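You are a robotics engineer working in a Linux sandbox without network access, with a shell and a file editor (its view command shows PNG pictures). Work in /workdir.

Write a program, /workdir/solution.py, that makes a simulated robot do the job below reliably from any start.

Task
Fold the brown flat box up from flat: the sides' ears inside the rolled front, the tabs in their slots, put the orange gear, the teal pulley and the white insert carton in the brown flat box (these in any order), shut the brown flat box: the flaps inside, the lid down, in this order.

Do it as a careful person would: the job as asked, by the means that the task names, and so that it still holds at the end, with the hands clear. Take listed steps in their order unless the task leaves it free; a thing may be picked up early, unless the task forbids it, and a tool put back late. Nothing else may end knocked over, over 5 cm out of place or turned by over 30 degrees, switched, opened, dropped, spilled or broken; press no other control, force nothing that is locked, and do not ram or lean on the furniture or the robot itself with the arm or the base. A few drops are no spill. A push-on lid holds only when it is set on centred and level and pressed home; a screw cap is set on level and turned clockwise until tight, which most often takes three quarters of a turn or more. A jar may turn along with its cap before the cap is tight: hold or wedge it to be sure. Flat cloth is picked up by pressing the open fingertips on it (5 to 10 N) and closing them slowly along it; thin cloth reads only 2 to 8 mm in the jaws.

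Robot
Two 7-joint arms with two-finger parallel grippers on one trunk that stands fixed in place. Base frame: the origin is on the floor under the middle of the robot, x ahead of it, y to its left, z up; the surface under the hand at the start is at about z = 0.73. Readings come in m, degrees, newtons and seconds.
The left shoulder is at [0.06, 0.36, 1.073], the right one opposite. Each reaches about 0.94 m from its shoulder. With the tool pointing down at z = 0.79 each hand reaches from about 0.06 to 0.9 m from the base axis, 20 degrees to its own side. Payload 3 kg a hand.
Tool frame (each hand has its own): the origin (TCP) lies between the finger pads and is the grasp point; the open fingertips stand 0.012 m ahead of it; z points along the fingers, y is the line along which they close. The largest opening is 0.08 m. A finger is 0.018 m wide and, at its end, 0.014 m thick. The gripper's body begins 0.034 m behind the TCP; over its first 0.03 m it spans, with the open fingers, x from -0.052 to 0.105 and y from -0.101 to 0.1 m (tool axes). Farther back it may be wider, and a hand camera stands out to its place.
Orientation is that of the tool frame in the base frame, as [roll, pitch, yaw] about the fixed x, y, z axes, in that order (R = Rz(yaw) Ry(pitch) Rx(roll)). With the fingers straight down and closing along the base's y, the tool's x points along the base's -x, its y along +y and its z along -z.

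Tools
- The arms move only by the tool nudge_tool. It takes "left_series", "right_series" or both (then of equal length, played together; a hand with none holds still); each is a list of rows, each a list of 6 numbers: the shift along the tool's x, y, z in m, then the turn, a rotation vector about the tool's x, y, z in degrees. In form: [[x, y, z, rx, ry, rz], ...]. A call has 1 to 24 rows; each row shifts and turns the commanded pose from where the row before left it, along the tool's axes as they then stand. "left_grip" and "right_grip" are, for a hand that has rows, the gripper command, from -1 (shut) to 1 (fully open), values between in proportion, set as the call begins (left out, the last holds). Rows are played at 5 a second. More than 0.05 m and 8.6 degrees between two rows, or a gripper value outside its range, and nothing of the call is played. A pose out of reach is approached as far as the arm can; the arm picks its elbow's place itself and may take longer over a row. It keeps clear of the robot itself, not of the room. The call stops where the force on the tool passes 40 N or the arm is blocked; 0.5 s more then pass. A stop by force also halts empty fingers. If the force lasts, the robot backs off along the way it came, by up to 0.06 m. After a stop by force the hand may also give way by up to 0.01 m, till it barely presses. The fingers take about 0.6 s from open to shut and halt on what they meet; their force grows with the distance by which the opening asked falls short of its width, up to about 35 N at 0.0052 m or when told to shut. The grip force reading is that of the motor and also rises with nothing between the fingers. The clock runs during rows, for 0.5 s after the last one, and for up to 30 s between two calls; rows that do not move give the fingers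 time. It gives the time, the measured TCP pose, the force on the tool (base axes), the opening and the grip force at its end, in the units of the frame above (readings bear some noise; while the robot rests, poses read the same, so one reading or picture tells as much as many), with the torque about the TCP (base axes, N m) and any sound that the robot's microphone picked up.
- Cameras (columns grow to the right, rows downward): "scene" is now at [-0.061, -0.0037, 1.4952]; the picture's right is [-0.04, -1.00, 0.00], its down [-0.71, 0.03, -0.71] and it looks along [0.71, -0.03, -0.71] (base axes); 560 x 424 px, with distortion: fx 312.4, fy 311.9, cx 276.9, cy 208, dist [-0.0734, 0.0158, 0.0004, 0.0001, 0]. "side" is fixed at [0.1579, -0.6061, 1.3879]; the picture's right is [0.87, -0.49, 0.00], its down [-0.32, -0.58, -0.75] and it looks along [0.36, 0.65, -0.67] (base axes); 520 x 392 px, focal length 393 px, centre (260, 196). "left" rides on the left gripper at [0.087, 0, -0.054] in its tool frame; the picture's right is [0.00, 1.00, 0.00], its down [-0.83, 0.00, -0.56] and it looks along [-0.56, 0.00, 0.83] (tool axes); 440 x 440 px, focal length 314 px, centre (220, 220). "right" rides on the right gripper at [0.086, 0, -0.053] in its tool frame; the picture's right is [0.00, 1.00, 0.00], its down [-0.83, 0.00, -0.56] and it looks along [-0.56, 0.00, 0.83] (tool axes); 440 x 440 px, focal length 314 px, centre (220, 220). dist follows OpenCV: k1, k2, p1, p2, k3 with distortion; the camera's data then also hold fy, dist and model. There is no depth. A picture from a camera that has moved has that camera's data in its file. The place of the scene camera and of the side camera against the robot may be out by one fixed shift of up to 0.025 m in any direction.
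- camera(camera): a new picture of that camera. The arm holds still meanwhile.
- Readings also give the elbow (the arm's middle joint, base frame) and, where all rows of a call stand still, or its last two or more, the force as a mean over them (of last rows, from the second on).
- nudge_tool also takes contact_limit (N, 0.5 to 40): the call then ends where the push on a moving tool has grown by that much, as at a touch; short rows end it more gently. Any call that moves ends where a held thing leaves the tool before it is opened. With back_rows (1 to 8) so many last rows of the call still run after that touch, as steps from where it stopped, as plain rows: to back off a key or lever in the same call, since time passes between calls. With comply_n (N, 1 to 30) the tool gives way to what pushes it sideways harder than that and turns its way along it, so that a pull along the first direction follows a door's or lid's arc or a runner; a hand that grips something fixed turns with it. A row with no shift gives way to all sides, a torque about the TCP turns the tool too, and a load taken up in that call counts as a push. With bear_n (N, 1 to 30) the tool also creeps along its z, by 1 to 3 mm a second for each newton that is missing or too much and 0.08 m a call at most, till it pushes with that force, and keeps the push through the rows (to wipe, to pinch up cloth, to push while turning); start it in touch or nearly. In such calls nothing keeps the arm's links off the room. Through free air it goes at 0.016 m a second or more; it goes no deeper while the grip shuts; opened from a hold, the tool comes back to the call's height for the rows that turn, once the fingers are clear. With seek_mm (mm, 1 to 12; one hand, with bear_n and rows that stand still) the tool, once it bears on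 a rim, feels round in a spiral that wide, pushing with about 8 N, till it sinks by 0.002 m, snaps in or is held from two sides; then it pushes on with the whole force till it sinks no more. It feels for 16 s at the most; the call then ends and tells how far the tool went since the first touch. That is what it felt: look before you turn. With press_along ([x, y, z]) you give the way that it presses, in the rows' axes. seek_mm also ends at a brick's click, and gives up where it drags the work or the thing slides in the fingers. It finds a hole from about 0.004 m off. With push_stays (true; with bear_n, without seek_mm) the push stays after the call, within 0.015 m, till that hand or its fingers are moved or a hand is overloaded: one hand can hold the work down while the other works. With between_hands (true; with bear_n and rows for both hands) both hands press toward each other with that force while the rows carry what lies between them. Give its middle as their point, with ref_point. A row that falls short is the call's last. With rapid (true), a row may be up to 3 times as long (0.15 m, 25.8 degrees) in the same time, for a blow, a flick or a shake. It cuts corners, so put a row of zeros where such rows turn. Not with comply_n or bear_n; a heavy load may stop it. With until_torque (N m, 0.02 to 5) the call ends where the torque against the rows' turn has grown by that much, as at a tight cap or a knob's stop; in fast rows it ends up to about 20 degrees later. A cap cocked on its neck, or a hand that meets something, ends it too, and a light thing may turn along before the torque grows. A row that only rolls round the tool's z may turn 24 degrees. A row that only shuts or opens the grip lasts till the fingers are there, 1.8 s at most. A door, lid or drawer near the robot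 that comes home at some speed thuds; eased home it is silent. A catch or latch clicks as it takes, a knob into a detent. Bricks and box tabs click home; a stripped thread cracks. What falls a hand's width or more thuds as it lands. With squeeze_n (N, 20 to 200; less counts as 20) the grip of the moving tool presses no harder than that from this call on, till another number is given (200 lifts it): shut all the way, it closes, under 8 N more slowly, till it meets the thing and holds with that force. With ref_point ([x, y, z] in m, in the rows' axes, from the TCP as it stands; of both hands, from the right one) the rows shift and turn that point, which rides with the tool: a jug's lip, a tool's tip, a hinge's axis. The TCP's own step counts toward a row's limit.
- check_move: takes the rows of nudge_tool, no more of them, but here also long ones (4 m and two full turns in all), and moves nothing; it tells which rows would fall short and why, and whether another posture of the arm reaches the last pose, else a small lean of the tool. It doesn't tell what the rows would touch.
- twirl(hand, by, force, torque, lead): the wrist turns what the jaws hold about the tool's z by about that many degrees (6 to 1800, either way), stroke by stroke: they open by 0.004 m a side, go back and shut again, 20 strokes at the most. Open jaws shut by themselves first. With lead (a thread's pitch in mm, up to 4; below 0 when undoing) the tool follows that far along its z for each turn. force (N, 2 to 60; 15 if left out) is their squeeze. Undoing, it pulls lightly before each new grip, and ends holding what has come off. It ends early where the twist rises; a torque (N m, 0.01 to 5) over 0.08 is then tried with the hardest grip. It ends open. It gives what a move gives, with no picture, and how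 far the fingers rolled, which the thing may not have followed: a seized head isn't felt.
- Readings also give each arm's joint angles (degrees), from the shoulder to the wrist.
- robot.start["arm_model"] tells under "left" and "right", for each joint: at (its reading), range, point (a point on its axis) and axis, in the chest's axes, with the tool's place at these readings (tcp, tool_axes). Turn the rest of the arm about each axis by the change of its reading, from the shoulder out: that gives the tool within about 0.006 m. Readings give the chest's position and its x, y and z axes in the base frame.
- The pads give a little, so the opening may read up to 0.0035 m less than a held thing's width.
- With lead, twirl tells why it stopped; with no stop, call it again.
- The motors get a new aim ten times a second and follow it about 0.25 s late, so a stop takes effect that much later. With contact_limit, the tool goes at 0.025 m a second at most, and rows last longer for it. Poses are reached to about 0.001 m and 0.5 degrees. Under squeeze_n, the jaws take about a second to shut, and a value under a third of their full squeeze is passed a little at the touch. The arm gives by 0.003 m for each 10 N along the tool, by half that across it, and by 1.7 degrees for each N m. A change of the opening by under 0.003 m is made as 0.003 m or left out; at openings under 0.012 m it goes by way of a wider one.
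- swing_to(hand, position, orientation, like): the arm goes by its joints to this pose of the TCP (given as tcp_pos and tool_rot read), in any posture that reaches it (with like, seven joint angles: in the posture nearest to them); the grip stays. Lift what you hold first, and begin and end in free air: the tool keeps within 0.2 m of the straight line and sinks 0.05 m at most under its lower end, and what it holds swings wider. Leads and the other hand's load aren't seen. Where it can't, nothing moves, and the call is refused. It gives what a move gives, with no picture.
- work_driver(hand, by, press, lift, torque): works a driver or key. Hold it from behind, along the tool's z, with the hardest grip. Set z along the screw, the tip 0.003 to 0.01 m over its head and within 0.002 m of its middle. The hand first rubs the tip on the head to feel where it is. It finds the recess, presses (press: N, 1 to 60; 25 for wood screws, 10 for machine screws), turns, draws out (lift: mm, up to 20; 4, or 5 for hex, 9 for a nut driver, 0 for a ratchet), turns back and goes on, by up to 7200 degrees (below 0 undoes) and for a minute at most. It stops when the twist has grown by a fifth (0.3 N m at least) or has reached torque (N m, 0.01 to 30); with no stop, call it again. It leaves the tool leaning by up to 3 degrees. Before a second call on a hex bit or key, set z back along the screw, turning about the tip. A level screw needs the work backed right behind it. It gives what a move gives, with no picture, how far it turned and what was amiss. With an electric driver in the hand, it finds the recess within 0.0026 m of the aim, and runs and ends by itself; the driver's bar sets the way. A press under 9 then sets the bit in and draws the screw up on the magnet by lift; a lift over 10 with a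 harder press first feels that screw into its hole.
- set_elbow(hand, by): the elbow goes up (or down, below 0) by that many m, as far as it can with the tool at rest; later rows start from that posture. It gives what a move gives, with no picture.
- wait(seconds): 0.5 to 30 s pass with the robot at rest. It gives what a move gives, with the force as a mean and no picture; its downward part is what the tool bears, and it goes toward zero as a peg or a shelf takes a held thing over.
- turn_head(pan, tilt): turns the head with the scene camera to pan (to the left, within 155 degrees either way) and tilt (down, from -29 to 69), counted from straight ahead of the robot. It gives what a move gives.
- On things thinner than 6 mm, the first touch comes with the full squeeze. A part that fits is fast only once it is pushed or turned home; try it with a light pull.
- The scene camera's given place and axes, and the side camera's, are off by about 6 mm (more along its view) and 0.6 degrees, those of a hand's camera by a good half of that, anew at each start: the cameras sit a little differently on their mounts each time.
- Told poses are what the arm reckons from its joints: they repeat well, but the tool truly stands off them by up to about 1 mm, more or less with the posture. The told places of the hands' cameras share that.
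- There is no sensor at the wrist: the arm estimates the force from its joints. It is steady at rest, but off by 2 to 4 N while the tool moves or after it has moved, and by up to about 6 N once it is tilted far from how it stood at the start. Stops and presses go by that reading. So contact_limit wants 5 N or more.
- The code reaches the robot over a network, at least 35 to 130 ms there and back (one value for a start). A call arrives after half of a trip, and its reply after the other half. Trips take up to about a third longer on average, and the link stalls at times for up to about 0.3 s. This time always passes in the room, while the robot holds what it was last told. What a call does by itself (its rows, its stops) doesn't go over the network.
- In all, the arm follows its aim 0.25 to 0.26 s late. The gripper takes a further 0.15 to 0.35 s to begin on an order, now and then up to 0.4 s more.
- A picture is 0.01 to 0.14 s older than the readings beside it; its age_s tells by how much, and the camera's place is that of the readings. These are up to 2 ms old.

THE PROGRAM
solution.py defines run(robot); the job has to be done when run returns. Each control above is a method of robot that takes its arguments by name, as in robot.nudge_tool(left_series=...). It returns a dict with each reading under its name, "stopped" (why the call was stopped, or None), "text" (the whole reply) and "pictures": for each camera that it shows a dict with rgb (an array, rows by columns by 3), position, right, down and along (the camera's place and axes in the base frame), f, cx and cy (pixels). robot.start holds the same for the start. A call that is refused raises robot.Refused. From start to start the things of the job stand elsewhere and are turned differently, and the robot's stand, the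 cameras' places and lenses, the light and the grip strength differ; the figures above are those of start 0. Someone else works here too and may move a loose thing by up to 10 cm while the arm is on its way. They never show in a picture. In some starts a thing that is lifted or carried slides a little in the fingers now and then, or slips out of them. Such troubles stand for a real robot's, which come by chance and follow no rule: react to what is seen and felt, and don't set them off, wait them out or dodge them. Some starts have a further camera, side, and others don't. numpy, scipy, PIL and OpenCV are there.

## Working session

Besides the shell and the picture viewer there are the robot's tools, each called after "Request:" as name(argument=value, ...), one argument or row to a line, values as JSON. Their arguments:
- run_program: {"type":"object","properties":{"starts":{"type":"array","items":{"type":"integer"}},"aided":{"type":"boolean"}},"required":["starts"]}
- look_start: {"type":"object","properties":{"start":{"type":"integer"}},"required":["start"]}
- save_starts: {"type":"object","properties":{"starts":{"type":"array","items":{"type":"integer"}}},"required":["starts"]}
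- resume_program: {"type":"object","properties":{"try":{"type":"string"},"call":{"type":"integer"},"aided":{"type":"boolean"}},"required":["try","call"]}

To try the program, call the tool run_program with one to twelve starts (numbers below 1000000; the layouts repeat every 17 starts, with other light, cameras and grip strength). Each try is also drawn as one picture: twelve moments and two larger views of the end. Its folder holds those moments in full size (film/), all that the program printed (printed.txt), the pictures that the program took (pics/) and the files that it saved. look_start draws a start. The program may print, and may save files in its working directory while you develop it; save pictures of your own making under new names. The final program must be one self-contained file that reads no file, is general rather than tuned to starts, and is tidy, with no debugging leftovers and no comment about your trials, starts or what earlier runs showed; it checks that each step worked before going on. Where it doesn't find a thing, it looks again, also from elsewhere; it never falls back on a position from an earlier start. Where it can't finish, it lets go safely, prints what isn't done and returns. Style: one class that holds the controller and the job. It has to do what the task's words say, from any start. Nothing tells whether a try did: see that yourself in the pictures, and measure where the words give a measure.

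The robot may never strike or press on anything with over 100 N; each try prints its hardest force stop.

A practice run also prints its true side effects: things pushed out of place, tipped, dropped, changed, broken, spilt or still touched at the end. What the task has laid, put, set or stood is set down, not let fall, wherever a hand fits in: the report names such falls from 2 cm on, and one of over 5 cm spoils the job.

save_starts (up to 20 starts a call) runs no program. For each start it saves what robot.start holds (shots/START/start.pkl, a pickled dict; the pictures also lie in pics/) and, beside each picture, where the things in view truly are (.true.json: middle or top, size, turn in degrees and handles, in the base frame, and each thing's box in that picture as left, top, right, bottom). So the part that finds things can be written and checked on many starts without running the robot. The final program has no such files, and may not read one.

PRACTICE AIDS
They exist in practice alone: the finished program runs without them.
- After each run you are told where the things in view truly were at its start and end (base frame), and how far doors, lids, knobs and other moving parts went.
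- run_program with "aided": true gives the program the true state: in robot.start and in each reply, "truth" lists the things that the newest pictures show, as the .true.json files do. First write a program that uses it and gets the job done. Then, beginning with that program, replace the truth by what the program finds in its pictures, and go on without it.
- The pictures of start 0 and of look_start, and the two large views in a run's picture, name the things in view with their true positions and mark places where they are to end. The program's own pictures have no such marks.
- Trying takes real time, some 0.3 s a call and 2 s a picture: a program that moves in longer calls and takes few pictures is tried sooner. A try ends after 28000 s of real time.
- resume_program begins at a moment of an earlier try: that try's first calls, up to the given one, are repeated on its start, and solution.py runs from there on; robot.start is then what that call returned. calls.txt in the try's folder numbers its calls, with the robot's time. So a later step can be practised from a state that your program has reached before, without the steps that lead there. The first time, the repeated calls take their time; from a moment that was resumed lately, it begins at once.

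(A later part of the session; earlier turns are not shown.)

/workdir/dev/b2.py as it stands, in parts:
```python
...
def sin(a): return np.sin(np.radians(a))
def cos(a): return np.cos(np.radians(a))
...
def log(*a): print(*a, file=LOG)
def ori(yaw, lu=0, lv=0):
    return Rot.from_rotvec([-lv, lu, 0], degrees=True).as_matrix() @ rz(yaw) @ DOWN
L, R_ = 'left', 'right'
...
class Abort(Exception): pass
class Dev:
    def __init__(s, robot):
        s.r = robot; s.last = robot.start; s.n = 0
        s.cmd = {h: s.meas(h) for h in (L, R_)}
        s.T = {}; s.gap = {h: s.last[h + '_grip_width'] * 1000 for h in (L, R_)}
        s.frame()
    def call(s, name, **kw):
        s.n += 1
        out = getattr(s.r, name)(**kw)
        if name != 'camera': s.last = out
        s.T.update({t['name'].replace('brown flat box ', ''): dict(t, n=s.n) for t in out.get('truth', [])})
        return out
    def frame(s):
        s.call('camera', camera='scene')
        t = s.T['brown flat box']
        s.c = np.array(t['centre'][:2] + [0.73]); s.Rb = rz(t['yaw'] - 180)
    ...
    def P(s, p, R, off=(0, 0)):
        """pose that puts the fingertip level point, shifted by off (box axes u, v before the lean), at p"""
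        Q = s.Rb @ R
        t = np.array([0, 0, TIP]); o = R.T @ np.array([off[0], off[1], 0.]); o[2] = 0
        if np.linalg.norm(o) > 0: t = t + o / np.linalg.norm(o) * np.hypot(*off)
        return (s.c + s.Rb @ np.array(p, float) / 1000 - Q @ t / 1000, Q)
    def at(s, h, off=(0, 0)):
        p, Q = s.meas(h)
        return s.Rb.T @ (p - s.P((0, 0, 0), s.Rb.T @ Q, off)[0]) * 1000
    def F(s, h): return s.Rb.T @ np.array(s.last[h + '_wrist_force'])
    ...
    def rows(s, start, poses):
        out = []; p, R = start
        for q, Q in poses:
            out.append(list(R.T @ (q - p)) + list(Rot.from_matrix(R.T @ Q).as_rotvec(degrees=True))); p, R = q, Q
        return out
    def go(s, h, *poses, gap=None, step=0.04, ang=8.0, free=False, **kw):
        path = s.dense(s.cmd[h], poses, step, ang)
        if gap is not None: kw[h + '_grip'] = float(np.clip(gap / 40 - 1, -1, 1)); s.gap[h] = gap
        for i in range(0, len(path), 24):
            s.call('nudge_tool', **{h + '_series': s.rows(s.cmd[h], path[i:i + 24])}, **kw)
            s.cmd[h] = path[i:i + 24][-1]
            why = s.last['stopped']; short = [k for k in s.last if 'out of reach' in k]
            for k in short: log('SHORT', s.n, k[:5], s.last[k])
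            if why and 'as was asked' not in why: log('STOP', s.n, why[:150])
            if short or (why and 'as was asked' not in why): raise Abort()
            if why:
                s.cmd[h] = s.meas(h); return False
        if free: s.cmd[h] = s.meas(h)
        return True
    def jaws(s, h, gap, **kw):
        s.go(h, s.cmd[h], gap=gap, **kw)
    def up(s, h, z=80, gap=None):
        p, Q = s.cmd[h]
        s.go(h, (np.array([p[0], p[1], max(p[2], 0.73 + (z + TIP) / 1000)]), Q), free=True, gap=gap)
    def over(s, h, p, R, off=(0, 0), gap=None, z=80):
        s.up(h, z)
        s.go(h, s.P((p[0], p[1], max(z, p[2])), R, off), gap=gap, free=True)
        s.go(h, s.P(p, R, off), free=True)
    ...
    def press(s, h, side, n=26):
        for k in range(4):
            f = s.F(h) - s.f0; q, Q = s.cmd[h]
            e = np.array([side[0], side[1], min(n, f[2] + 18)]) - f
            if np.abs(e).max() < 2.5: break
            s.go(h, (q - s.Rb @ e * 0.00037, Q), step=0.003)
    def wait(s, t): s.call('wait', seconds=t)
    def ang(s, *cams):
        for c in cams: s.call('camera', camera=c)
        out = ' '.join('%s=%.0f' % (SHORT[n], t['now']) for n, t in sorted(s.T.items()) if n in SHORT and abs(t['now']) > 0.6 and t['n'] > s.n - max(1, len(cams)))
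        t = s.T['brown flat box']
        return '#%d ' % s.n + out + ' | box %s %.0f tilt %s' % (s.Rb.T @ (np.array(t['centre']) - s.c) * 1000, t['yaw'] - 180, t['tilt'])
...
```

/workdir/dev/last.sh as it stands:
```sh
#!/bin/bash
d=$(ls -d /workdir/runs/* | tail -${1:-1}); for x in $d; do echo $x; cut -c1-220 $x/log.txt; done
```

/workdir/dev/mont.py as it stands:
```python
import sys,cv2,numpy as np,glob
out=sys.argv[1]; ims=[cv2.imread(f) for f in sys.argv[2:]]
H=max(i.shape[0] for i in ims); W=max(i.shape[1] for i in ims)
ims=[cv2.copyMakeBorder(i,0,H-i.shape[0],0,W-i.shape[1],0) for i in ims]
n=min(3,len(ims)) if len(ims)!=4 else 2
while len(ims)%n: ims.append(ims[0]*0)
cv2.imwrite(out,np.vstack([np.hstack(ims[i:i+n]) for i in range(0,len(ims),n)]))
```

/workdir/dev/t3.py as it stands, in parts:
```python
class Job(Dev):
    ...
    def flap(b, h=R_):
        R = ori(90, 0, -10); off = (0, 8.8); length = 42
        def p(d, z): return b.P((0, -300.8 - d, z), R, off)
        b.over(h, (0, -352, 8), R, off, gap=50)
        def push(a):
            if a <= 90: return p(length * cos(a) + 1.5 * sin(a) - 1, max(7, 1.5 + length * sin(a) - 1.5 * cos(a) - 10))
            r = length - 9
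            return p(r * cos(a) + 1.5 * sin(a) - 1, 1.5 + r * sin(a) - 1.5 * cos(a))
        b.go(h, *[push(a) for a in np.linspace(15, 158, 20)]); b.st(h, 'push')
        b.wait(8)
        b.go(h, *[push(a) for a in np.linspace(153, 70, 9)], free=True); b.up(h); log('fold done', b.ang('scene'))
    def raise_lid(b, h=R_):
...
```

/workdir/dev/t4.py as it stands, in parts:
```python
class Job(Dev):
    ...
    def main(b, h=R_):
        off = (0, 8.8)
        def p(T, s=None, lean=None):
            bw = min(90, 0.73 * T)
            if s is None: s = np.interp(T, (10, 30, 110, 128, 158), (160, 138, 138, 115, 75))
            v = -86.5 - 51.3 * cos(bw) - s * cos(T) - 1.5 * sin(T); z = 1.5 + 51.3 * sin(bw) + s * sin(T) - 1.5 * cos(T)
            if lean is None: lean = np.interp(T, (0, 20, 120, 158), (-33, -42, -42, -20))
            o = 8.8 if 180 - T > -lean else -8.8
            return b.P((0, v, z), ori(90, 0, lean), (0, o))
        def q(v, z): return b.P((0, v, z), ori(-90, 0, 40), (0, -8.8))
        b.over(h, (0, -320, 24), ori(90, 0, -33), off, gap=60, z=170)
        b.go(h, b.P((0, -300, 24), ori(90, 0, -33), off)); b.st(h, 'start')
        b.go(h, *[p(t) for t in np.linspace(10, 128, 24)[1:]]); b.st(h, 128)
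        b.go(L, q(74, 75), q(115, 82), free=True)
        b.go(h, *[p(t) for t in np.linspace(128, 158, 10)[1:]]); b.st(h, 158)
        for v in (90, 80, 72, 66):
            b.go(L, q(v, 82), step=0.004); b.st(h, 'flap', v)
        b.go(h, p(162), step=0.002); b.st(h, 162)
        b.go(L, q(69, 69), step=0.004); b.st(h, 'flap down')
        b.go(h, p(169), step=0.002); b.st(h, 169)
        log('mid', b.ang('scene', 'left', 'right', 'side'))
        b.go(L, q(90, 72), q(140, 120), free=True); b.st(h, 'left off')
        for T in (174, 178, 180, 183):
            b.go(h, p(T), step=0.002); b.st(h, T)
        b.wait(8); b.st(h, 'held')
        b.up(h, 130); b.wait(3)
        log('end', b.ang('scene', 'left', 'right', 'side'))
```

Request:
resume_program(
  try="034_start11",
  call=281,
  aided=true,
)

```text
start 11: the program ran to its end; ended at 531 s after 42 calls; force stops 1, the hardest at 41 N; side effects: parts box lid is still touched; picture: runs/036_start11/film.png
truly, at the start (base frame, m): brown flat box middle [0.605, -0.07, 0.731], turned -174.0 degrees; orange gear middle [0.524, 0.178, 0.741], turned 11.0 degrees; brown flat box inside top [0.605, -0.072, 0.733], turned -174.0 degrees; teal pulley middle [0.607, 0.193, 0.74], turned 3.0 degrees; white insert carton middle [0.776, 0.18, 0.74], turned -62.0 degrees; brown flat box back wall middle [0.617, -0.182, 0.731], turned to -0.0 degrees (shut 90.0, open 0.0); brown flat box right back ear middle [0.506, -0.194, 0.731], turned to 0.0 degrees (shut 90.0, open 0.0); brown flat box right side middle [0.493, -0.083, 0.731], turned to 0.0 degrees (shut 90.0, open 0.0); brown flat box lid middle [0.629, -0.288, 0.731], turned to 0.0 degrees (shut 90.0, open 0.0); brown flat box right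 lid wing middle [0.528, -0.303, 0.731], turned to 0.0 degrees (shut 90.0, open 0.0); brown flat box left back ear middle [0.729, -0.169, 0.731], turned to 0.0 degrees (shut 90.0, open 0.0); brown flat box left side middle [0.716, -0.058, 0.731], turned to 0.0 degrees (shut 90.0, open 0.0); brown flat box left lid wing middle [0.731, -0.28, 0.731], turned to 0.0 degrees (shut 90.0, open 0.0); brown flat box front wall middle [0.593, 0.041, 0.731], turned to -0.0 degrees (shut 90.0, open 0.0); brown flat box inner wall middle [0.586, 0.098, 0.731], turned to -0.0 degrees (shut 90.0, open 0.0); brown flat box right front ear middle [0.481, 0.029, 0.731], turned to -0.0 degrees (shut 90.0, open 0.0)
truly, at the end (base frame, m): brown flat box middle [0.6, -0.043, 0.731], turned -173.0 degrees; orange gear middle [0.524, 0.178, 0.741], turned 11.0 degrees; teal pulley middle [0.607, 0.193, 0.74], turned 3.0 degrees; white insert carton middle [0.776, 0.18, 0.74], turned -62.0 degrees; brown flat box lid middle [0.601, -0.051, 0.804], turned to 74.8 degrees (shut 90.0, open 0.0); brown flat box lid flap middle [0.591, 0.031, 0.804], turned to 94.1 degrees (shut 90.0, open 0.0); brown flat box back wall middle [0.611, -0.129, 0.757], turned to 90.0 degrees (shut 90.0, open 0.0); brown flat box wall top middle [0.59, 0.04, 0.783], turned to 82.2 degrees (shut 90.0, open 0.0); brown flat box left lid wing middle [0.681, -0.032, 0.786], turned to 90.9 degrees (shut 90.0, open 0.0); brown flat box right lid wing middle [0.52, -0.053, 0.786], turned to 93.3 degrees (shut 90.0, open 0.0); brown flat box left side middle [0.686, -0.032, 0.757], turned to 88.9 degrees (shut 90.0, open 0.0); brown flat box front wall middle [0.589, 0.043, 0.757], turned to 89.5 degrees (shut 90.0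, open 0.0); brown flat box right side middle [0.514, -0.054, 0.757], turned to 88.9 degrees (shut 90.0, open 0.0); red scrap tray middle [1.04, -0.1, 0.742], turned -180.0 degrees
truly, parts that move: brown flat box back wall turns from 90 (shut) to 0 (open) degrees: -0 at the start, -0 to 90.5 on the way, 90 at the end; brown flat box right back ear turns from 90 (shut) to 0 (open) degrees: 0 at the start, 0 to 90 on the way, 89.6 at the end; brown flat box right side turns from 90 (shut) to 0 (open) degrees: 0 at the start, 0 to 88.9 on the way, 88.9 at the end; brown flat box lid turns from 90 (shut) to 0 (open) degrees: 0 at the start, 0 to 75.5 on the way, 74.8 at the end; brown flat box right lid wing turns from 90 (shut) to 0 (open) degrees: 0 at the start, 0 to 93.4 on the way, 93.3 at the end; brown flat box left back ear turns from 90 (shut) to 0 (open) degrees: 0 at the start, 0 to 90 on the way, 89.6 at the end; brown flat box left side turns from 90 (shut) to 0 (open) degrees: 0 at the start, 0 to 88.9 on the way, 88.9 at the end; brown flat box left lid wing turns from 90 (shut) to 0 (open) degrees: 0 at the start, 0 to 90.9 on the way, 90.9 at the end
```

```bash
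cd /workdir && dev/last.sh; d=$(ls -d runs/* | tail -1); python3 dev/mont.py v/m.png $(ls $d/pics/*side.png | tail -2) $(ls $d/pics/*left.png | tail -2); tail -1 $d/calls.txt
```

```text
/workdir/runs/036_start11
start [  -0.8 -307.5   18.7] [-3.6 -0.8 -1.6] [-0.7  0.5 15.8] #6 IW=97 fbe=86 fw=91 FS=89 LID=2 flap=82 nbe=86 nw=93 NS=89 WT=82 | box [0. 0. 2.] -353 tilt 0 
128 [  0.1 -23.  138.5] [-4.3 -1.6  1.9] [ 0.2  0.2 16. ] #8 BW=90 IW=97 fbe=90 fw=91 FS=89 LID=37 flap=82 nw=93 NS=89 WT=82 | box [0.2 2.  1. ] -353 tilt 0 
158 [  0.2 -25.7  78.8] [-3.7 -1.1 -0.1] [-0.4 -0.3  0.8] #11 BW=90 IW=97 fbe=90 fw=91 FS=89 LID=66 flap=82 nbe=90 nw=93 WT=82 | box [-0.5  4.1  1. ] -353 tilt 0 
flap 90 [  0.3 -25.5  78.4] [-4.  -0.3  0.8] [0.5 3.4 0.5] #13 BW=90 IW=97 fbe=90 fw=91 FS=89 LID=67 flap=82 nbe=90 nw=93 WT=82 | box [-0.5  4.1  1. ] -353 tilt 0 
flap 80 [  0.3 -25.5  78.4] [-4.1 -0.8  0.3] [1.2 3.7 1.2] #15 BW=90 IW=97 fbe=90 fw=91 FS=89 LID=67 flap=96 nbe=90 nw=93 WT=82 | box [-0.5  4.1  1. ] -353 tilt 0 
flap 72 [  0.2 -25.6  78.4] [-4.6 -1.1  0.9] [0.5 3.2 0.9] #17 BW=90 IW=97 fbe=90 fw=91 FS=89 LID=67 flap=109 nbe=90 nw=93 WT=82 | box [-0.5  4.1  1. ] -353 tilt 0 
flap 66 [  0.2 -25.7  78.5] [-4.2 -1.4  0.5] [0.3 3.3 0.8] #19 BW=90 IW=97 fbe=90 fw=91 FS=89 LID=67 flap=118 nbe=90 nw=93 WT=82 | box [-0.5  4.1  1. ] -353 tilt 0 
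162 [ 0.6 -7.3 80.3] [-3.  -3.9  1.6] [0.3 3.7 0.2] #21 BW=90 IW=97 fbe=90 fw=91 FS=89 LID=65 flap=143 nbe=90 nw=93 WT=82 | box [-1.3 22.3  1. ] -353 tilt 0 
flap down [ 0.5 -7.4 79.8] [-3.7 -3.   1. ] [0.4 0.8 1.8] #23 BW=90 IW=97 fbe=90 fw=91 FS=89 LID=66 flap=129 nbe=90 nw=93 WT=82 | box [-1.3 22.3  1. ] -353 tilt 0 
169 [ 0.8 -5.1 73.1] [-2.1 -0.6  4. ] [0.3 1.1 0.4] #25 BW=89 IW=97 fbe=90 fw=91 FS=89 LID=74 flap=144 nbe=90 nw=93 WT=82 | box [-0.2 23.2  1. ] -353 tilt 0 
mid #29 BW=89 FW=90 IW=97 fbe=90 fw=91 FS=89 LID=74 flap=144 nbe=90 nw=93 NS=89 WT=82 | box [-0.2 23.2  1. ] -353 tilt 0
left off [-0.  -4.7 71.5] [-3.1 -0.3  0.6] [-0.2 -0.1 -0.5] #31 BW=89 fbe=90 fw=91 FS=89 LID=75 flap=94 nbe=90 nw=93 NS=89 WT=82 | box [-1.3 22.3  1. ] -353 tilt 0 
174 [ 0.6 -3.4 70.6] [-9.  -1.8 13.4] [-0.2 -0.2 -0.6] #33 BW=90 fbe=90 fw=91 FS=89 LID=75 flap=95 nbe=90 nw=93 NS=89 WT=82 | box [-0.2 23.2  1. ] -353 tilt 0 
178 [ 0.7 -2.9 70.4] [-13.2  -3.2  24. ] [-0.2 -0.1 -0.6] #35 BW=90 fbe=90 fw=91 FS=89 LID=74 flap=95 nbe=90 nw=93 NS=89 WT=82 | box [-0.2 23.2  1. ] -353 tilt 0 
180 [ 0.8 -2.9 70.4] [-12.1  -2.   29.4] [-0.2 -0.2 -0.6] #37 BW=90 fbe=90 fw=91 FS=89 LID=74 flap=95 nbe=90 nw=93 NS=89 WT=82 | box [-0.2 23.2  1. ] -353 tilt 0 
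STOP 38 stopped in row 2 (right hand): the force on the tool passed its limit at 41 N (the readings are from after the stop); the commanded pose is now the me
ABORT #42 BW=90 FW=90 fbe=90 fw=91 FS=89 LID=75 flap=94 nbe=90 nw=93 NS=89 WT=82 | box [ 0.8 23.1  1. ] -353 tilt 0
323 531.0 s camera
```

View /workdir/v/m.png

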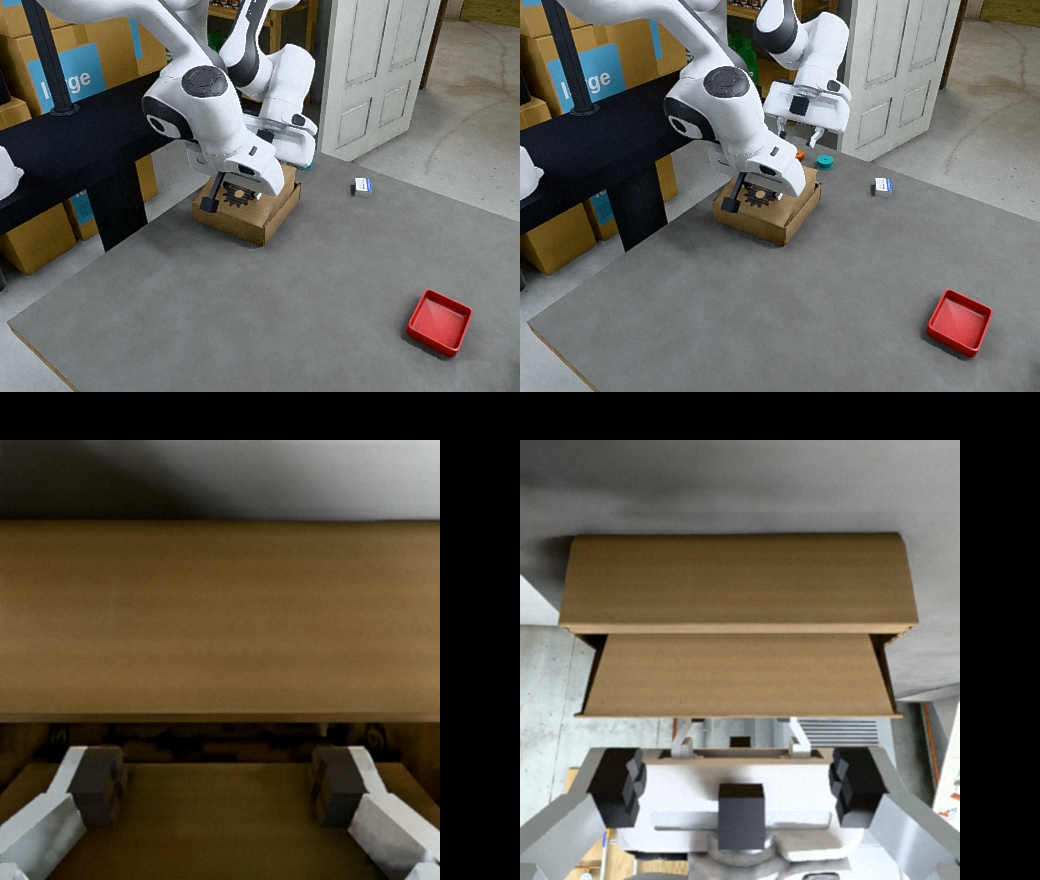

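```bash
cd /workdir && python3 - <<'E'
s=open('dev/t4.py').read()
s=s.replace("""            v = -86.5 - 51.3 * cos(bw) - s * cos(T) - 1.5 * sin(T); z = 1.5 + 51.3 * sin(bw) + s * sin(T) - 1.5 * cos(T)
            if lean is None: lean = np.interp(T, (0, 20, 120, 158), (-33, -42, -42, -20))
            o = 8.8 if 180 - T > -lean else -8.8
            return b.P((0, v, z), ori(90, 0, lean), (0, o))
""","""            if lean is None: lean = np.interp(T, (0, 20, 120, 158), (-33, -42, -42, -20))
            n = 1.5 + 8.8 * abs(sin(180 - T + lean))
            v = -86.5 - 51.3 * cos(bw) - s * cos(T) - n * sin(T); z = 1.5 + 51.3 * sin(bw) + s * sin(T) - n * cos(T)
            return b.P((0, v, z), ori(90, 0, lean))
""")
s=s.replace("for v in (90, 80, 72, 66):","for v in (80, 72):").replace("q(69, 69)","q(74, 69)")
open('dev/t4.py','w').write(s)
E
cat dev/b2.py dev/t4.py > solution.py
```

```text
(no output)
```

Request:
resume_program(
  try="034_start11",
  call=281,
  aided=true,
)

```text
start 11: the program ran to its end; ended at 541 s after 43 calls; force stops 0; side effects: parts box lid is still touched; picture: runs/037_start11/film.png
truly, at the start (base frame, m): brown flat box middle [0.605, -0.07, 0.731], turned -174.0 degrees; orange gear middle [0.524, 0.178, 0.741], turned 11.0 degrees; brown flat box inside top [0.605, -0.072, 0.733], turned -174.0 degrees; teal pulley middle [0.607, 0.193, 0.74], turned 3.0 degrees; white insert carton middle [0.776, 0.18, 0.74], turned -62.0 degrees; brown flat box back wall middle [0.617, -0.182, 0.731], turned to -0.0 degrees (shut 90.0, open 0.0); brown flat box right back ear middle [0.506, -0.194, 0.731], turned to 0.0 degrees (shut 90.0, open 0.0); brown flat box right side middle [0.493, -0.083, 0.731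], turned to 0.0 degrees (shut 90.0, open 0.0); brown flat box lid middle [0.629, -0.288, 0.731], turned to 0.0 degrees (shut 90.0, open 0.0); brown flat box right lid wing middle [0.528, -0.303, 0.731], turned to 0.0 degrees (shut 90.0, open 0.0); brown flat box left back ear middle [0.729, -0.169, 0.731], turned to 0.0 degrees (shut 90.0, open 0.0); brown flat box left side middle [0.716, -0.058, 0.731], turned to 0.0 degrees (shut 90.0, open 0.0); brown flat box left lid wing middle [0.731, -0.28, 0.731], turned to 0.0 degrees (shut 90.0, open 0.0); brown flat box front wall middle [0.593, 0.041, 0.731], turned to -0.0 degrees (shut 90.0, open 0.0); brown flat box inner wall middle [0.586, 0.098, 0.731], turned to -0.0 degrees (shut 90.0, open 0.0); brown flat box right front ear middle [0.481, 0.029, 0.731], turned to -0.0 degrees (shut 90.0, open 0.0)
truly, at the end (base frame, m): brown flat box middle [0.6, -0.059, 0.731], turned -173.0 degrees; orange gear middle [0.524, 0.178, 0.741], turned 11.0 degrees; teal pulley middle [0.607, 0.193, 0.74], turned 3.0 degrees; white insert carton middle [0.776, 0.18, 0.74], turned -62.0 degrees; brown flat box lid middle [0.605, -0.095, 0.837], turned to 58.1 degrees (shut 90.0, open 0.0); brown flat box lid flap middle [0.596, -0.023, 0.876], turned to 93.4 degrees (shut 90.0, open 0.0); brown flat box left lid wing middle [0.684, -0.069, 0.825], turned to 90.7 degrees (shut 90.0, open 0.0); brown flat box wall top middle [0.59, 0.024, 0.783], turned to 82.1 degrees (shut 90.0, open 0.0); brown flat box right lid wing middle [0.522, -0.089, 0.825], turned to 92.9 degrees (shut 90.0, open 0.0); brown flat box front wall middle [0.589, 0.028, 0.757], turned to 89.5 degrees (shut 90.0, open 0.0); brown flat box inner wall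 middle [0.59, 0.02, 0.758], turned to 97.0 degrees (shut 90.0, open 0.0); brown flat box back wall middle [0.611, -0.149, 0.757], turned to 79.0 degrees (shut 90.0, open 0.0); brown flat box left back ear middle [0.668, -0.135, 0.757], turned to 88.9 degrees (shut 90.0, open 0.0); brown flat box right back ear middle [0.553, -0.149, 0.757], turned to 88.9 degrees (shut 90.0, open 0.0); brown flat box left side middle [0.686, -0.048, 0.757], turned to 89.5 degrees (shut 90.0, open 0.0); brown flat box right side middle [0.514, -0.069, 0.757], turned to 89.5 degrees (shut 90.0, open 0.0)
truly, parts that move: brown flat box back wall turns from 90 (shut) to 0 (open) degrees: -0 at the start, -0 to 90.5 on the way, 79 at the end; brown flat box right back ear turns from 90 (shut) to 0 (open) degrees: 0 at the start, 0 to 90 on the way, 88.9 at the end; brown flat box right side turns from 90 (shut) to 0 (open) degrees: 0 at the start, 0 to 89.5 on the way, 89.5 at the end; brown flat box lid turns from 90 (shut) to 0 (open) degrees: 0 at the start, 0 to 92.8 on the way, 58.1 at the end; brown flat box right lid wing turns from 90 (shut) to 0 (open) degrees: 0 at the start, 0 to 93.4 on the way, 92.9 at the end; brown flat box left back ear turns from 90 (shut) to 0 (open) degrees: 0 at the start, 0 to 90 on the way, 88.9 at the end; brown flat box left side turns from 90 (shut) to 0 (open) degrees: 0 at the start, 0 to 89.5 on the way, 89.5 at the end; brown flat box left lid wing turns from 90 (shut) to 0 (open) degrees: 0 at the start, 0 to 90.9 on the way, 90.7 at the end
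```

```bash
cd /workdir && dev/last.sh; d=$(ls -d runs/* | tail -1); python3 dev/mont.py v/m.png $(ls $d/pics/*side.png | tail -2) $(ls $d/pics/*left.png | tail -2); tail -1 $d/calls.txt
```

```text
/workdir/runs/037_start11
start [  -0.6 -307.4   19.7] [-4.2 -1.4 -1.5] [-0.4  0.6 15.3] #6 IW=97 fbe=86 fw=91 FS=89 LID=2 flap=82 nbe=86 nw=93 NS=89 WT=82 | box [0. 0. 1.] -353 tilt 0 
128 [  0.8 -18.5 145.2] [-3.7 -1.8  2.6] [-0.6  1.  15.4] #8 BW=90 IW=97 fbe=90 fw=91 FS=89 LID=37 flap=82 nw=93 NS=89 WT=82 | box [0.2 2.  2. ] -353 tilt 0 
158 [  1.4 -17.7  82.3] [-4.4 -0.4  1.7] [-0.1 -1.   0.5] #11 BW=90 IW=97 fbe=90 fw=91 FS=89 LID=66 flap=82 nbe=90 nw=93 WT=82 | box [-0.5  4.1  1. ] -353 tilt 0 
flap 80 [  1.3 -17.7  81.9] [-3.6 -0.7  1.4] [0.6 3.3 0.1] #13 BW=90 IW=97 fbe=90 fw=91 FS=89 LID=66 flap=96 nbe=90 nw=93 WT=82 | box [0.5 4.  1. ] -353 tilt 0 
flap 72 [  1.4 -17.8  82.1] [-3.8 -1.1  1.6] [0.4 3.5 0.3] #15 BW=90 IW=97 fbe=90 fw=91 FS=89 LID=66 flap=108 nbe=90 nw=93 WT=82 | box [0.5 4.  1. ] -353 tilt 0 
162 [  1.4 -15.9  77.4] [-4.4 -2.   2.5] [0.5 3.7 0.2] #17 BW=90 IW=97 fbe=90 fw=91 FS=89 LID=70 flap=111 nbe=90 nw=93 WT=82 | box [0.5 4.  1. ] -353 tilt 0 
flap down [  1.3 -16.2  76.8] [-4.2 -1.1  2.2] [0.9 1.2 1.8] #19 BW=90 IW=97 fbe=90 fw=91 FS=89 LID=71 flap=107 nbe=90 nw=93 WT=82 | box [0.5 4.  1. ] -353 tilt 0 
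169 [  1.2 -13.8  70.1] [-3.4 -2.5  3.2] [0.7 2.6 1.5] #21 BW=90 IW=97 fbe=90 fw=91 FS=89 LID=77 flap=113 nbe=90 nw=93 WT=82 | box [0.5 4.  1. ] -353 tilt 0 
mid #25 BW=90 FW=90 IW=97 fbe=90 fw=91 FS=89 LID=77 flap=114 nbe=90 nw=93 NS=89 WT=82 | box [0.5 4.  1. ] -353 tilt 0
left off [  1.2 -13.3  69.4] [-3.1 -0.5  0.9] [ 0.2 -0.4  0.1] #27 BW=90 fw=91 FS=89 LID=78 flap=96 nw=93 NS=89 WT=82 | box [-0.5  4.1  1. ] -353 tilt 0 
174 [  1.2 -13.1  63.8] [-3.4  0.4  1.1] [ 0.3 -0.   0.3] #29 BW=89 fw=91 FS=89 LID=85 flap=94 nw=93 NS=89 WT=82 | box [-0.5  4.1  1. ] -353 tilt 0 
178 [  1.1 -12.1  59.5] [-4.   0.6  3.1] [ 0.3 -0.   0.2] #31 BW=90 fw=91 FS=89 LID=88 flap=93 nw=93 NS=89 WT=82 | box [-0.5  4.1  1. ] -353 tilt 0 
180 [  1.3 -12.2  57.2] [-4.1  0.1  3.3] [ 0.4 -0.   0.3] #33 BW=90 fw=91 FS=89 LID=90 flap=93 nw=93 NS=89 WT=82 | box [-0.5  4.1  1. ] -353 tilt 0 
183 [  1.3 -11.8  54.2] [-4.3  0.   5. ] [ 0.4 -0.   0.2] #35 BW=90 fw=91 FS=90 LID=93 flap=93 nw=93 NS=90 WT=82 | box [0.5 4.  1. ] -353 tilt 0 
held [  1.3 -11.9  54.2] [-3.6  0.3  4. ] [ 0.3 -0.   0.3] #37 BW=90 fw=91 FS=90 LID=93 flap=93 nw=93 NS=90 WT=82 | box [0.5 4.  1. ] -353 tilt 0 
end #43 BW=79 FW=90 IW=97 fbe=89 fw=91 FS=90 LID=58 flap=93 nbe=89 nw=93 NS=90 WT=82 | box [-1.1  7.2  1. ] -353 tilt 0
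324 540.6 s camera
```

View /workdir/v/m.png

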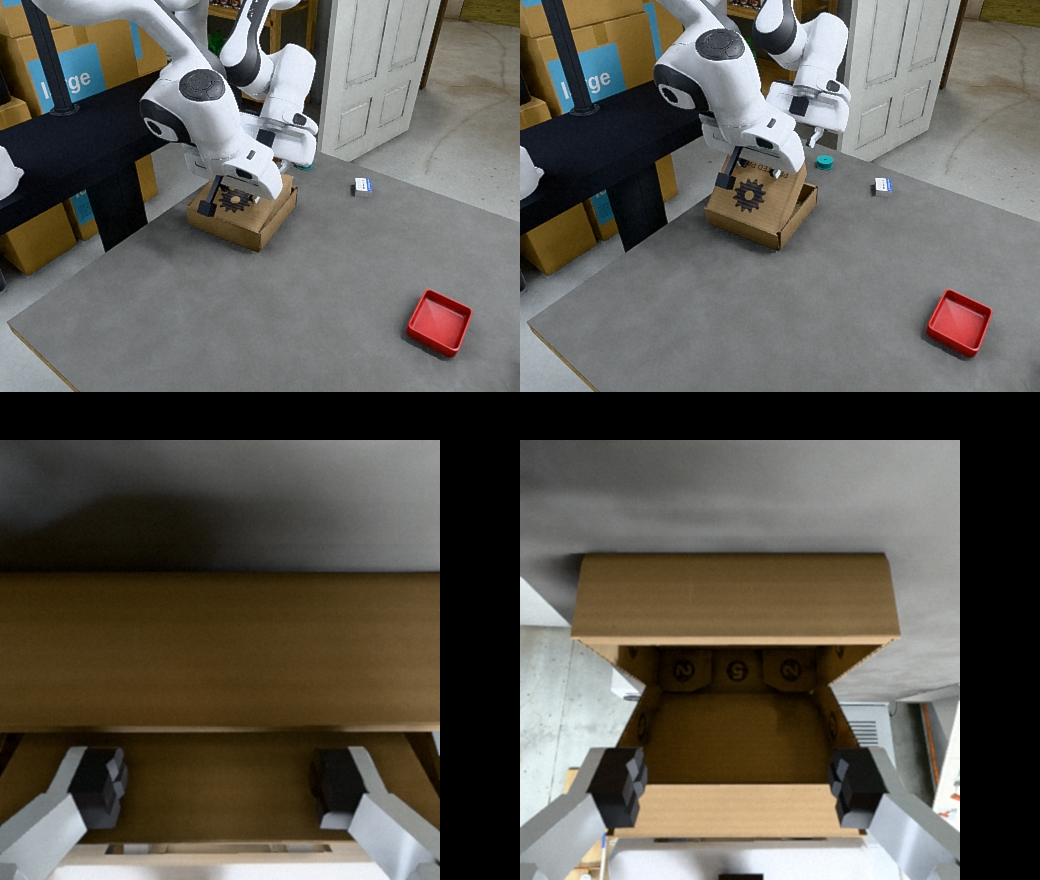

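```bash
cd /workdir
cat > dev/t5.py <<'E'
class Job(Dev):
    def st(b, h, *t): log(*t, b.at(h), b.F(h), b.F(L), b.ang('scene').replace('FW=90 ','').replace('IW=97 ', '').replace('WT=82 ', ''), b.last.get('heard', ''))
    def flap(b, h=R_, top=100):
        R = ori(90, 0, -10); off = (0, 8.8); length = 42
        def p(d, z): return b.P((0, -300.8 - d, z), R, off)
        b.over(h, (0, -352, 8), R, off, gap=50)
        def push(a):
            if a <= 90: return p(length * cos(a) + 1.5 * sin(a) - 1, max(7, 1.5 + length * sin(a) - 1.5 * cos(a) - 10))
            r = length - 9
            return p(r * cos(a) + 1.5 * sin(a) - 1, 1.5 + r * sin(a) - 1.5 * cos(a))
        b.go(h, *[push(a) for a in np.linspace(15, top, 14)]); b.st(h, 'push')
        b.wait(8)
        b.go(h, *[push(a) for a in np.linspace(top - 5, 35, 7)], free=True); b.up(h); log('fold done', b.ang('scene'))
    def raise_lid(b, h=R_, top=80):
        def p(T, r=20):
            f = 65 - 0.15 * T; bw = 0.7 * T
            return b.P((0, -86.5 - 51.3 * cos(bw) - 163 * cos(T) - r * cos(T + f), 1.5 + 51.3 * sin(bw) + 163 * sin(T) + r * sin(T + f)), ori(0, 0, T + f - 90))
        b.go(h, p(0, 80), gap=30); b.go(h, p(0))
        b.jaws(h, 0, squeeze_n=20); b.st(h, 'grip', b.last[h + '_grip_width'])
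        b.go(h, *[p(a) for a in np.linspace(0, top, 20)[1:]]); b.st(h, 'raise')
        b.wait(6)
        b.go(h, *[p(a) for a in np.linspace(top, 40, 8)[1:]]); b.st(h, 'back')
        b.jaws(h, 30); b.go(h, p(40, 70)); b.st(h, 'raised')
    def main(b):
        b.up(R_); b.frame()
        b.flap()
        b.over(R_, (0, -330, 80), ori(0))
        b.frame()
        R = ori(-90, 0, 40)
        b.over(L, (0, 80, 68), R, gap=60, z=120); b.f0 = b.F(L)
        b.go(L, b.P((0, 84, 51), R, (0, 8.8)), step=0.003); b.press(L, (0, 0), 18); b.st(L, 'hold')
        b.raise_lid()
        log('RESUME', b.n)
        b.shut()
    def shut(b, h=R_):
        def p(T, s=None):
            bw = min(90, 0.73 * T)
            if s is None: s = np.interp(T, (30, 110, 125, 142), (145, 138, 120, 77))
            lean = np.interp(T, (156, 186), (-38, -8))
            n = 1.5 + 14.2 * max(0, sin(180 - T + lean))
            v = -86.5 - 51.3 * cos(bw) - s * cos(T) - n * sin(T); z = 1.5 + 51.3 * sin(bw) + s * sin(T) - n * cos(T)
            return b.P((0, v, z), ori(0, 0, lean), (0, 40))
        def q(v, z): return b.P((0, v, z), ori(-90, 0, 40), (0, -8.8))
        def f(psi, phi, r=31): return q(-86.5 + 163 * cos(psi) + r * cos(psi - phi) - 1.5 * sin(psi - phi), 52.8 + 163 * sin(psi) + r * sin(psi - phi) + 1.5 * cos(psi - phi))
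        b.go(h, b.P((0, -380, 170), ori(0, 0, -38), (0, 40)), b.P((0, -330, 100), ori(0, 0, -38), (0, 40)), p(30), gap=80); b.st(h, 'start')
        b.go(h, *[p(t) for t in np.linspace(30, 122, 20)[1:]]); b.st(h, 122)
        b.go(L, q(76, 75), q(135, 100), free=True)
        b.go(h, *[p(t) for t in np.linspace(122, 156, 14)[1:]]); b.st(h, 156)
        b.go(L, q(125, 135), f(24, 35))
        b.go(L, *[f(24, a) for a in (45, 55, 65, 75)], step=0.004); b.st(h, 'flap 75')
        b.go(L, *[f(24, a) for a in (85, 95, 104)], step=0.004); b.st(h, 'flap 104')
        for psi in (20, 17, 14, 11):
            r = min(31, (52.8 + 163 * sin(psi) - 68))
            b.both(f(psi, 104, r), p(180 - psi)); b.st(h, psi)
        b.go(L, q(90, 72), q(140, 120), free=True); b.st(h, 'left off')
        for T in (174, 180, 184):
            b.go(h, p(T), step=0.002); b.st(h, T)
        b.wait(8); b.st(h, 'held')
        b.up(h, 130); b.wait(3); b.st(h, 'free'); b.wait(30)
        log('end', b.ang('scene', 'left', 'right', 'side'))
    def both(b, l, r, n=4):
        kw = {}
        for h, pose in ((L, l), (R_, r)):
            p, R = b.cmd[h]; v = Rot.from_matrix(R.T @ pose[1]).as_rotvec()
            kw[h + '_series'] = b.rows(b.cmd[h], [(p + (pose[0] - p) * k / n, R @ Rot.from_rotvec(v * k / n).as_matrix()) for k in range(1, n + 1)]); b.cmd[h] = pose
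        b.call('nudge_tool', **kw)
        if b.last['stopped']: log('STOP', b.last['stopped'][:150]); raise Abort()
E
cat dev/b2.py dev/t5.py > solution.py
```

```text
(no output)
```

Request:
resume_program(
  try="033_start11",
  call=248,
  aided=true,
)

```text
start 11: the program ran to its end; ended at 499 s after 39 calls; force stops 1, the hardest at 40 N; side effects: parts box flap is still touched; picture: runs/038_start11/film.png
truly, at the start (base frame, m): brown flat box middle [0.605, -0.07, 0.731], turned -174.0 degrees; orange gear middle [0.524, 0.178, 0.741], turned 11.0 degrees; brown flat box inside top [0.605, -0.072, 0.733], turned -174.0 degrees; teal pulley middle [0.607, 0.193, 0.74], turned 3.0 degrees; white insert carton middle [0.776, 0.18, 0.74], turned -62.0 degrees; brown flat box back wall middle [0.617, -0.182, 0.731], turned to -0.0 degrees (shut 90.0, open 0.0); brown flat box right back ear middle [0.506, -0.194, 0.731], turned to 0.0 degrees (shut 90.0, open 0.0); brown flat box right side middle [0.493, -0.083, 0.731], turned to 0.0 degrees (shut 90.0, open 0.0); brown flat box lid middle [0.629, -0.288, 0.731], turned to 0.0 degrees (shut 90.0, open 0.0); brown flat box right lid wing middle [0.528, -0.303, 0.731], turned to 0.0 degrees (shut 90.0, open 0.0); brown flat box left back ear middle [0.729, -0.169, 0.731], turned to 0.0 degrees (shut 90.0, open 0.0); brown flat box left side middle [0.716, -0.058, 0.731], turned to 0.0 degrees (shut 90.0, open 0.0); brown flat box left lid wing middle [0.731, -0.28, 0.731], turned to 0.0 degrees (shut 90.0, open 0.0); brown flat box front wall middle [0.593, 0.041, 0.731], turned to -0.0 degrees (shut 90.0, open 0.0); brown flat box inner wall middle [0.586, 0.098, 0.731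], turned to -0.0 degrees (shut 90.0, open 0.0); brown flat box right front ear middle [0.481, 0.029, 0.731], turned to -0.0 degrees (shut 90.0, open 0.0)
truly, at the end (base frame, m): brown flat box middle [0.601, -0.059, 0.731], turned -173.0 degrees; orange gear middle [0.524, 0.178, 0.741], turned 11.0 degrees; brown flat box inside top [0.601, -0.061, 0.733], turned -173.0 degrees; teal pulley middle [0.607, 0.193, 0.74], turned 3.0 degrees; white insert carton middle [0.776, 0.18, 0.74], turned -62.0 degrees; brown flat box wall top middle [0.591, 0.024, 0.783], turned to 82.2 degrees (shut 90.0, open 0.0); brown flat box inner wall middle [0.591, 0.02, 0.758], turned to 96.9 degrees (shut 90.0, open 0.0); brown flat box front wall middle [0.59, 0.027, 0.757], turned to 89.5 degrees (shut 90.0, open 0.0); brown flat box lid flap middle [0.635, -0.329, 0.856], turned to 64.9 degrees (shut 90.0, open 0.0); brown flat box lid middle [0.626, -0.261, 0.794], turned to 5.3 degrees (shut 90.0, open 0.0); brown flat box left side middle [0.687, -0.049, 0.757], turned to 88.9 degrees (shut 90.0, open 0.0); brown flat box right side middle [0.515, -0.07, 0.757], turned to 88.9 degrees (shut 90.0, open 0.0); brown flat box left lid wing middle [0.706, -0.244, 0.813], turned to 90.9 degrees (shut 90.0, open 0.0); brown flat box right lid wing middle [0.545, -0.264, 0.813], turned to 93.4 degrees (shut 90.0, open 0.0); brown flat box left back ear middle [0.67, -0.137, 0.758], turned to 86.2 degrees (shut 90.0, open 0.0); brown flat box right back ear middle [0.553, -0.151, 0.758], turned to 86.3 degrees (shut 90.0, open 0.0)
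truly, parts that move: brown flat box back wall turns from 90 (shut) to 0 (open) degrees: -0 at the start, -0 to -0 on the way, -0 at the end; brown flat box right back ear turns from 90 (shut) to 0 (open) degrees: 0 at the start, 0 to 87.3 on the way, 86.3 at the end; brown flat box right side turns from 90 (shut) to 0 (open) degrees: 0 at the start, 0 to 88.9 on the way, 88.9 at the end; brown flat box lid turns from 90 (shut) to 0 (open) degrees: 0 at the start, 0 to 17.1 on the way, 5.3 at the end; brown flat box right lid wing turns from 90 (shut) to 0 (open) degrees: 0 at the start, 0 to 93.4 on the way, 93.4 at the end; brown flat box left back ear turns from 90 (shut) to 0 (open) degrees: 0 at the start, 0 to 87.3 on the way, 86.2 at the end; brown flat box left side turns from 90 (shut) to 0 (open) degrees: 0 at the start, 0 to 88.9 on the way, 88.9 at the end; brown flat box left lid wing turns from 90 (shut) to 0 (open) degrees: 0 at the start, 0 to 90.9 on the way, 90.9 at the end
```

```bash
cd /workdir && dev/last.sh; d=$(ls -d runs/* | tail -1); python3 dev/mont.py v/m.png $(ls $d/pics/*side.png | tail -1) $(ls $d/pics/*left.png | tail -1); tail -1 $d/calls.txt
```

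```text
/workdir/runs/038_start11
push [  -0.1 -304.2   34.1] [-2.7 -5.2 -0.2] [ 0.2  8.6 26.7] #8 fbe=86 fw=91 FS=89 flap=101 nbe=86 nw=93 NS=89 | box [0. 0. 2.] -353 tilt 0 
fold done #12 IW=97 fbe=86 fw=91 FS=89 flap=59 nbe=86 nw=93 NS=89 WT=82 | box [0. 0. 2.] -353 tilt 0
hold [ 0.2 77.5 59.4] [-1.3  0.8 17. ] [-1.3  0.8 17. ] #22 fbe=86 fw=91 FS=89 flap=59 nbe=86 nw=93 NS=89 | box [-1.   0.1  2. ] -353 tilt 0 
grip 0.0029 [   0.3 -309.1   19.3] [-3.2  0.3 -0.9] [-1.1  0.6 17.1] #26 fbe=86 fw=91 FS=89 flap=65 nbe=86 nw=93 NS=89 | box [-1.   0.1  2. ] -353 tilt 0 
raise [   0.7 -130.   220.2] [ 1.7 -2.4  2.7] [-0.6 -0.  16.7] #28 fbe=87 fw=91 FS=89 LID=17 flap=55 nbe=87 nw=93 NS=89 | box [-1.1 -0.9  1. ] -353 tilt 0 
back [   0.7 -254.7  149.2] [-0.9 -2.1  0.6] [-0.9  1.  17.6] #31 fbe=86 fw=91 FS=89 LID=7 flap=60 nbe=86 nw=93 NS=89 | box [-1.   0.1  1. ] -353 tilt 0 
raised [   0.9 -246.1  198.9] [-0.8  0.2 -2.1] [-0.2  0.5 16.1] #34 fbe=86 fw=91 FS=89 LID=5 flap=59 nbe=86 nw=93 NS=89 | box [-1.   0.1  2. ] -353 tilt 0 
RESUME 34
STOP 35 stopped in row 11 (left hand): the force on the tool passed its limit at 40 N (the readings are from after the stop); the commanded pose is now the me
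ABORT #39 FW=90 IW=97 fbe=86 fw=91 FS=89 LID=5 flap=65 nbe=86 nw=93 NS=89 WT=82 | box [-1.   8.2  1. ] -353 tilt 0
287 498.8 s camera
```

View /workdir/v/m.png

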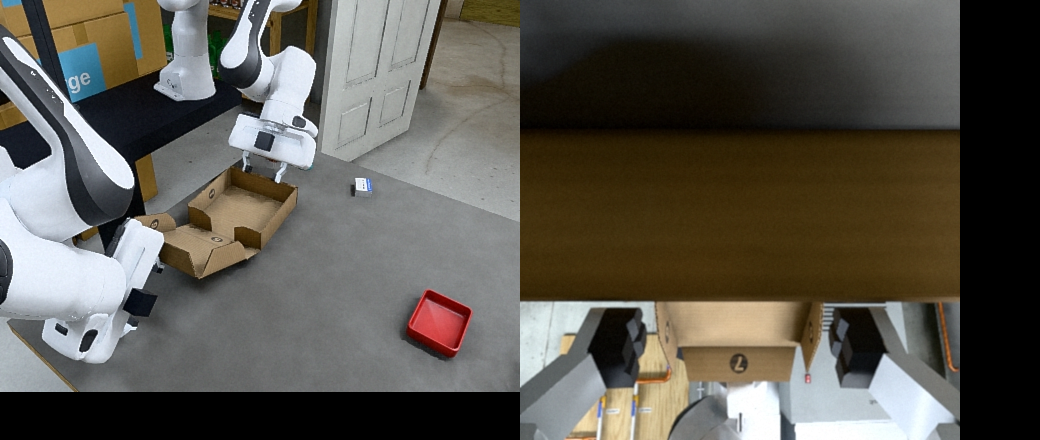

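```bash
cd /workdir && python3 - <<'E'
s=open('dev/t5.py').read()
a=s.index("    def main(b):"); e=s.index("    def shut(b")
s=s[:a]+"    def main(b): b.shut()\n"+s[e:]
a=s.index("        b.go(h, b.P((0, -380, 170)"); e=s.index("        b.go(L, q(125, 135)")
s=s[:a]+"""        def sweep(T, s=None, roll=0):
            bw = min(90, 0.75 * T)
            if s is None: s = np.interp(T, (15, 35, 110, 130), (156, 143, 138, 100))
            lean = np.interp(T, (15, 30, 70), (-45, -56, -40))
            n = 1.5 + 8.8 * abs(sin(180 - T + lean))
            v = -86.5 - 51.3 * cos(bw) - s * cos(T) - n * sin(T); z = 1.5 + 51.3 * sin(bw) + s * sin(T) - n * cos(T)
            return b.P((0, v, z), ori(90 - roll, 0, lean))
        b.go(h, b.P((0, -370, 200), ori(45, 0, -10)), b.P((0, -370, 110), ori(90, 0, -45)), b.P((0, -345, 50), ori(90, 0, -45)), sweep(15), gap=0); b.st(h, 'start')
        b.go(h, *[sweep(t) for t in np.linspace(15, 122, 22)[1:]]); b.st(h, 122)
        b.go(L, q(76, 75), q(135, 100), free=True)
        b.go(h, sweep(130), sweep(140, 70), sweep(140, 70, 90), step=0.01); b.st(h, 'rolled')
        b.go(h, p(142), gap=80, step=0.008); b.st(h, 142)
        b.go(h, *[p(t) for t in np.linspace(142, 156, 6)[1:]]); b.st(h, 156)
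"""+s[e:]
open('dev/t6.py','w').write(s)
E
cat dev/b2.py dev/t6.py > solution.py
```

```text
(no output)
```

Request:
resume_program(
  try="038_start11",
  call=282,
  aided=true,
)

```text
start 11: the program ran to its end; ended at 575 s after 43 calls; force stops 0; side effects: order gear on the floor; order pulley on the floor; picture: runs/039_start11/film.png
truly, at the start (base frame, m): brown flat box middle [0.605, -0.07, 0.731], turned -174.0 degrees; orange gear middle [0.524, 0.178, 0.741], turned 11.0 degrees; brown flat box inside top [0.605, -0.072, 0.733], turned -174.0 degrees; teal pulley middle [0.607, 0.193, 0.74], turned 3.0 degrees; white insert carton middle [0.776, 0.18, 0.74], turned -62.0 degrees; brown flat box back wall middle [0.617, -0.182, 0.731], turned to -0.0 degrees (shut 90.0, open 0.0); brown flat box right back ear middle [0.506, -0.194, 0.731], turned to 0.0 degrees (shut 90.0, open 0.0); brown flat box right side middle [0.493, -0.083, 0.731], turned to 0.0 degrees (shut 90.0, open 0.0); brown flat box lid middle [0.629, -0.288, 0.731], turned to 0.0 degrees (shut 90.0, open 0.0); brown flat box right lid wing middle [0.528, -0.303, 0.731], turned to 0.0 degrees (shut 90.0, open 0.0); brown flat box left back ear middle [0.729, -0.169, 0.731], turned to 0.0 degrees (shut 90.0, open 0.0); brown flat box left side middle [0.716, -0.058, 0.731], turned to 0.0 degrees (shut 90.0, open 0.0); brown flat box left lid wing middle [0.731, -0.28, 0.731], turned to 0.0 degrees (shut 90.0, open 0.0); brown flat box front wall middle [0.593, 0.041, 0.731], turned to -0.0 degrees (shut 90.0, open 0.0); brown flat box inner wall middle [0.586, 0.098, 0.731], turned to -0.0 degrees (shut 90.0, open 0.0); brown flat box right front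 ear middle [0.481, 0.029, 0.731], turned to -0.0 degrees (shut 90.0, open 0.0)
truly, at the end (base frame, m): brown flat box middle [0.607, 0.236, 0.731], turned -162.0 degrees; brown flat box inside top [0.607, 0.234, 0.733], turned -162.0 degrees; teal pulley middle [0.561, 0.311, 0.01], turned -112.0 degrees; white insert carton middle [0.776, 0.18, 0.74], turned -62.0 degrees; brown flat box right lid wing middle [0.587, 0.029, 0.818], turned to 91.8 degrees (shut 90.0, open 0.0); brown flat box lid middle [0.668, 0.045, 0.8], turned to 8.4 degrees (shut 90.0, open 0.0); brown flat box right back ear middle [0.577, 0.137, 0.758], turned to 85.9 degrees (shut 90.0, open 0.0); brown flat box lid flap middle [0.688, -0.017, 0.867], turned to 58.8 degrees (shut 90.0, open 0.0); brown flat box back wall middle [0.64, 0.131, 0.743], turned to 26.1 degrees (shut 90.0, open 0.0); brown flat box left lid wing middle [0.743, 0.078, 0.818], turned to 90.8 degrees (shut 90.0, open 0.0); brown flat box left back ear middle [0.688, 0.172, 0.758], turned to 85.9 degrees (shut 90.0, open 0.0); brown flat box right side middle [0.524, 0.209, 0.757], turned to 88.9 degrees (shut 90.0, open 0.0); brown flat box left side middle [0.69, 0.262, 0.757], turned to 88.9 degrees (shut 90.0, open 0.0); brown flat box wall top middle [0.581, 0.315, 0.783], turned to 82.2 degrees (shut 90.0, open 0.0); brown flat box inner wall middle [0.583, 0.312, 0.758], turned to 96.9 degrees (shut 90.0, open 0.0)
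truly, parts that move: brown flat box back wall turns from 90 (shut) to 0 (open) degrees: -0 at the start, -0 to 90.5 on the way, 26.1 at the end; brown flat box right back ear turns from 90 (shut) to 0 (open) degrees: 0 at the start, 0 to 87.3 on the way, 85.9 at the end; brown flat box right side turns from 90 (shut) to 0 (open) degrees: 0 at the start, 0 to 88.9 on the way, 88.9 at the end; brown flat box lid turns from 90 (shut) to 0 (open) degrees: 0 at the start, 0 to 31.7 on the way, 8.4 at the end; brown flat box right lid wing turns from 90 (shut) to 0 (open) degrees: 0 at the start, 0 to 93.4 on the way, 91.8 at the end; brown flat box left back ear turns from 90 (shut) to 0 (open) degrees: 0 at the start, 0 to 90 on the way, 85.9 at the end; brown flat box left side turns from 90 (shut) to 0 (open) degrees: 0 at the start, 0 to 88.9 on the way, 88.9 at the end; brown flat box left lid wing turns from 90 (shut) to 0 (open) degrees: 0 at the start, 0 to 90.9 on the way, 90.8 at the end
```

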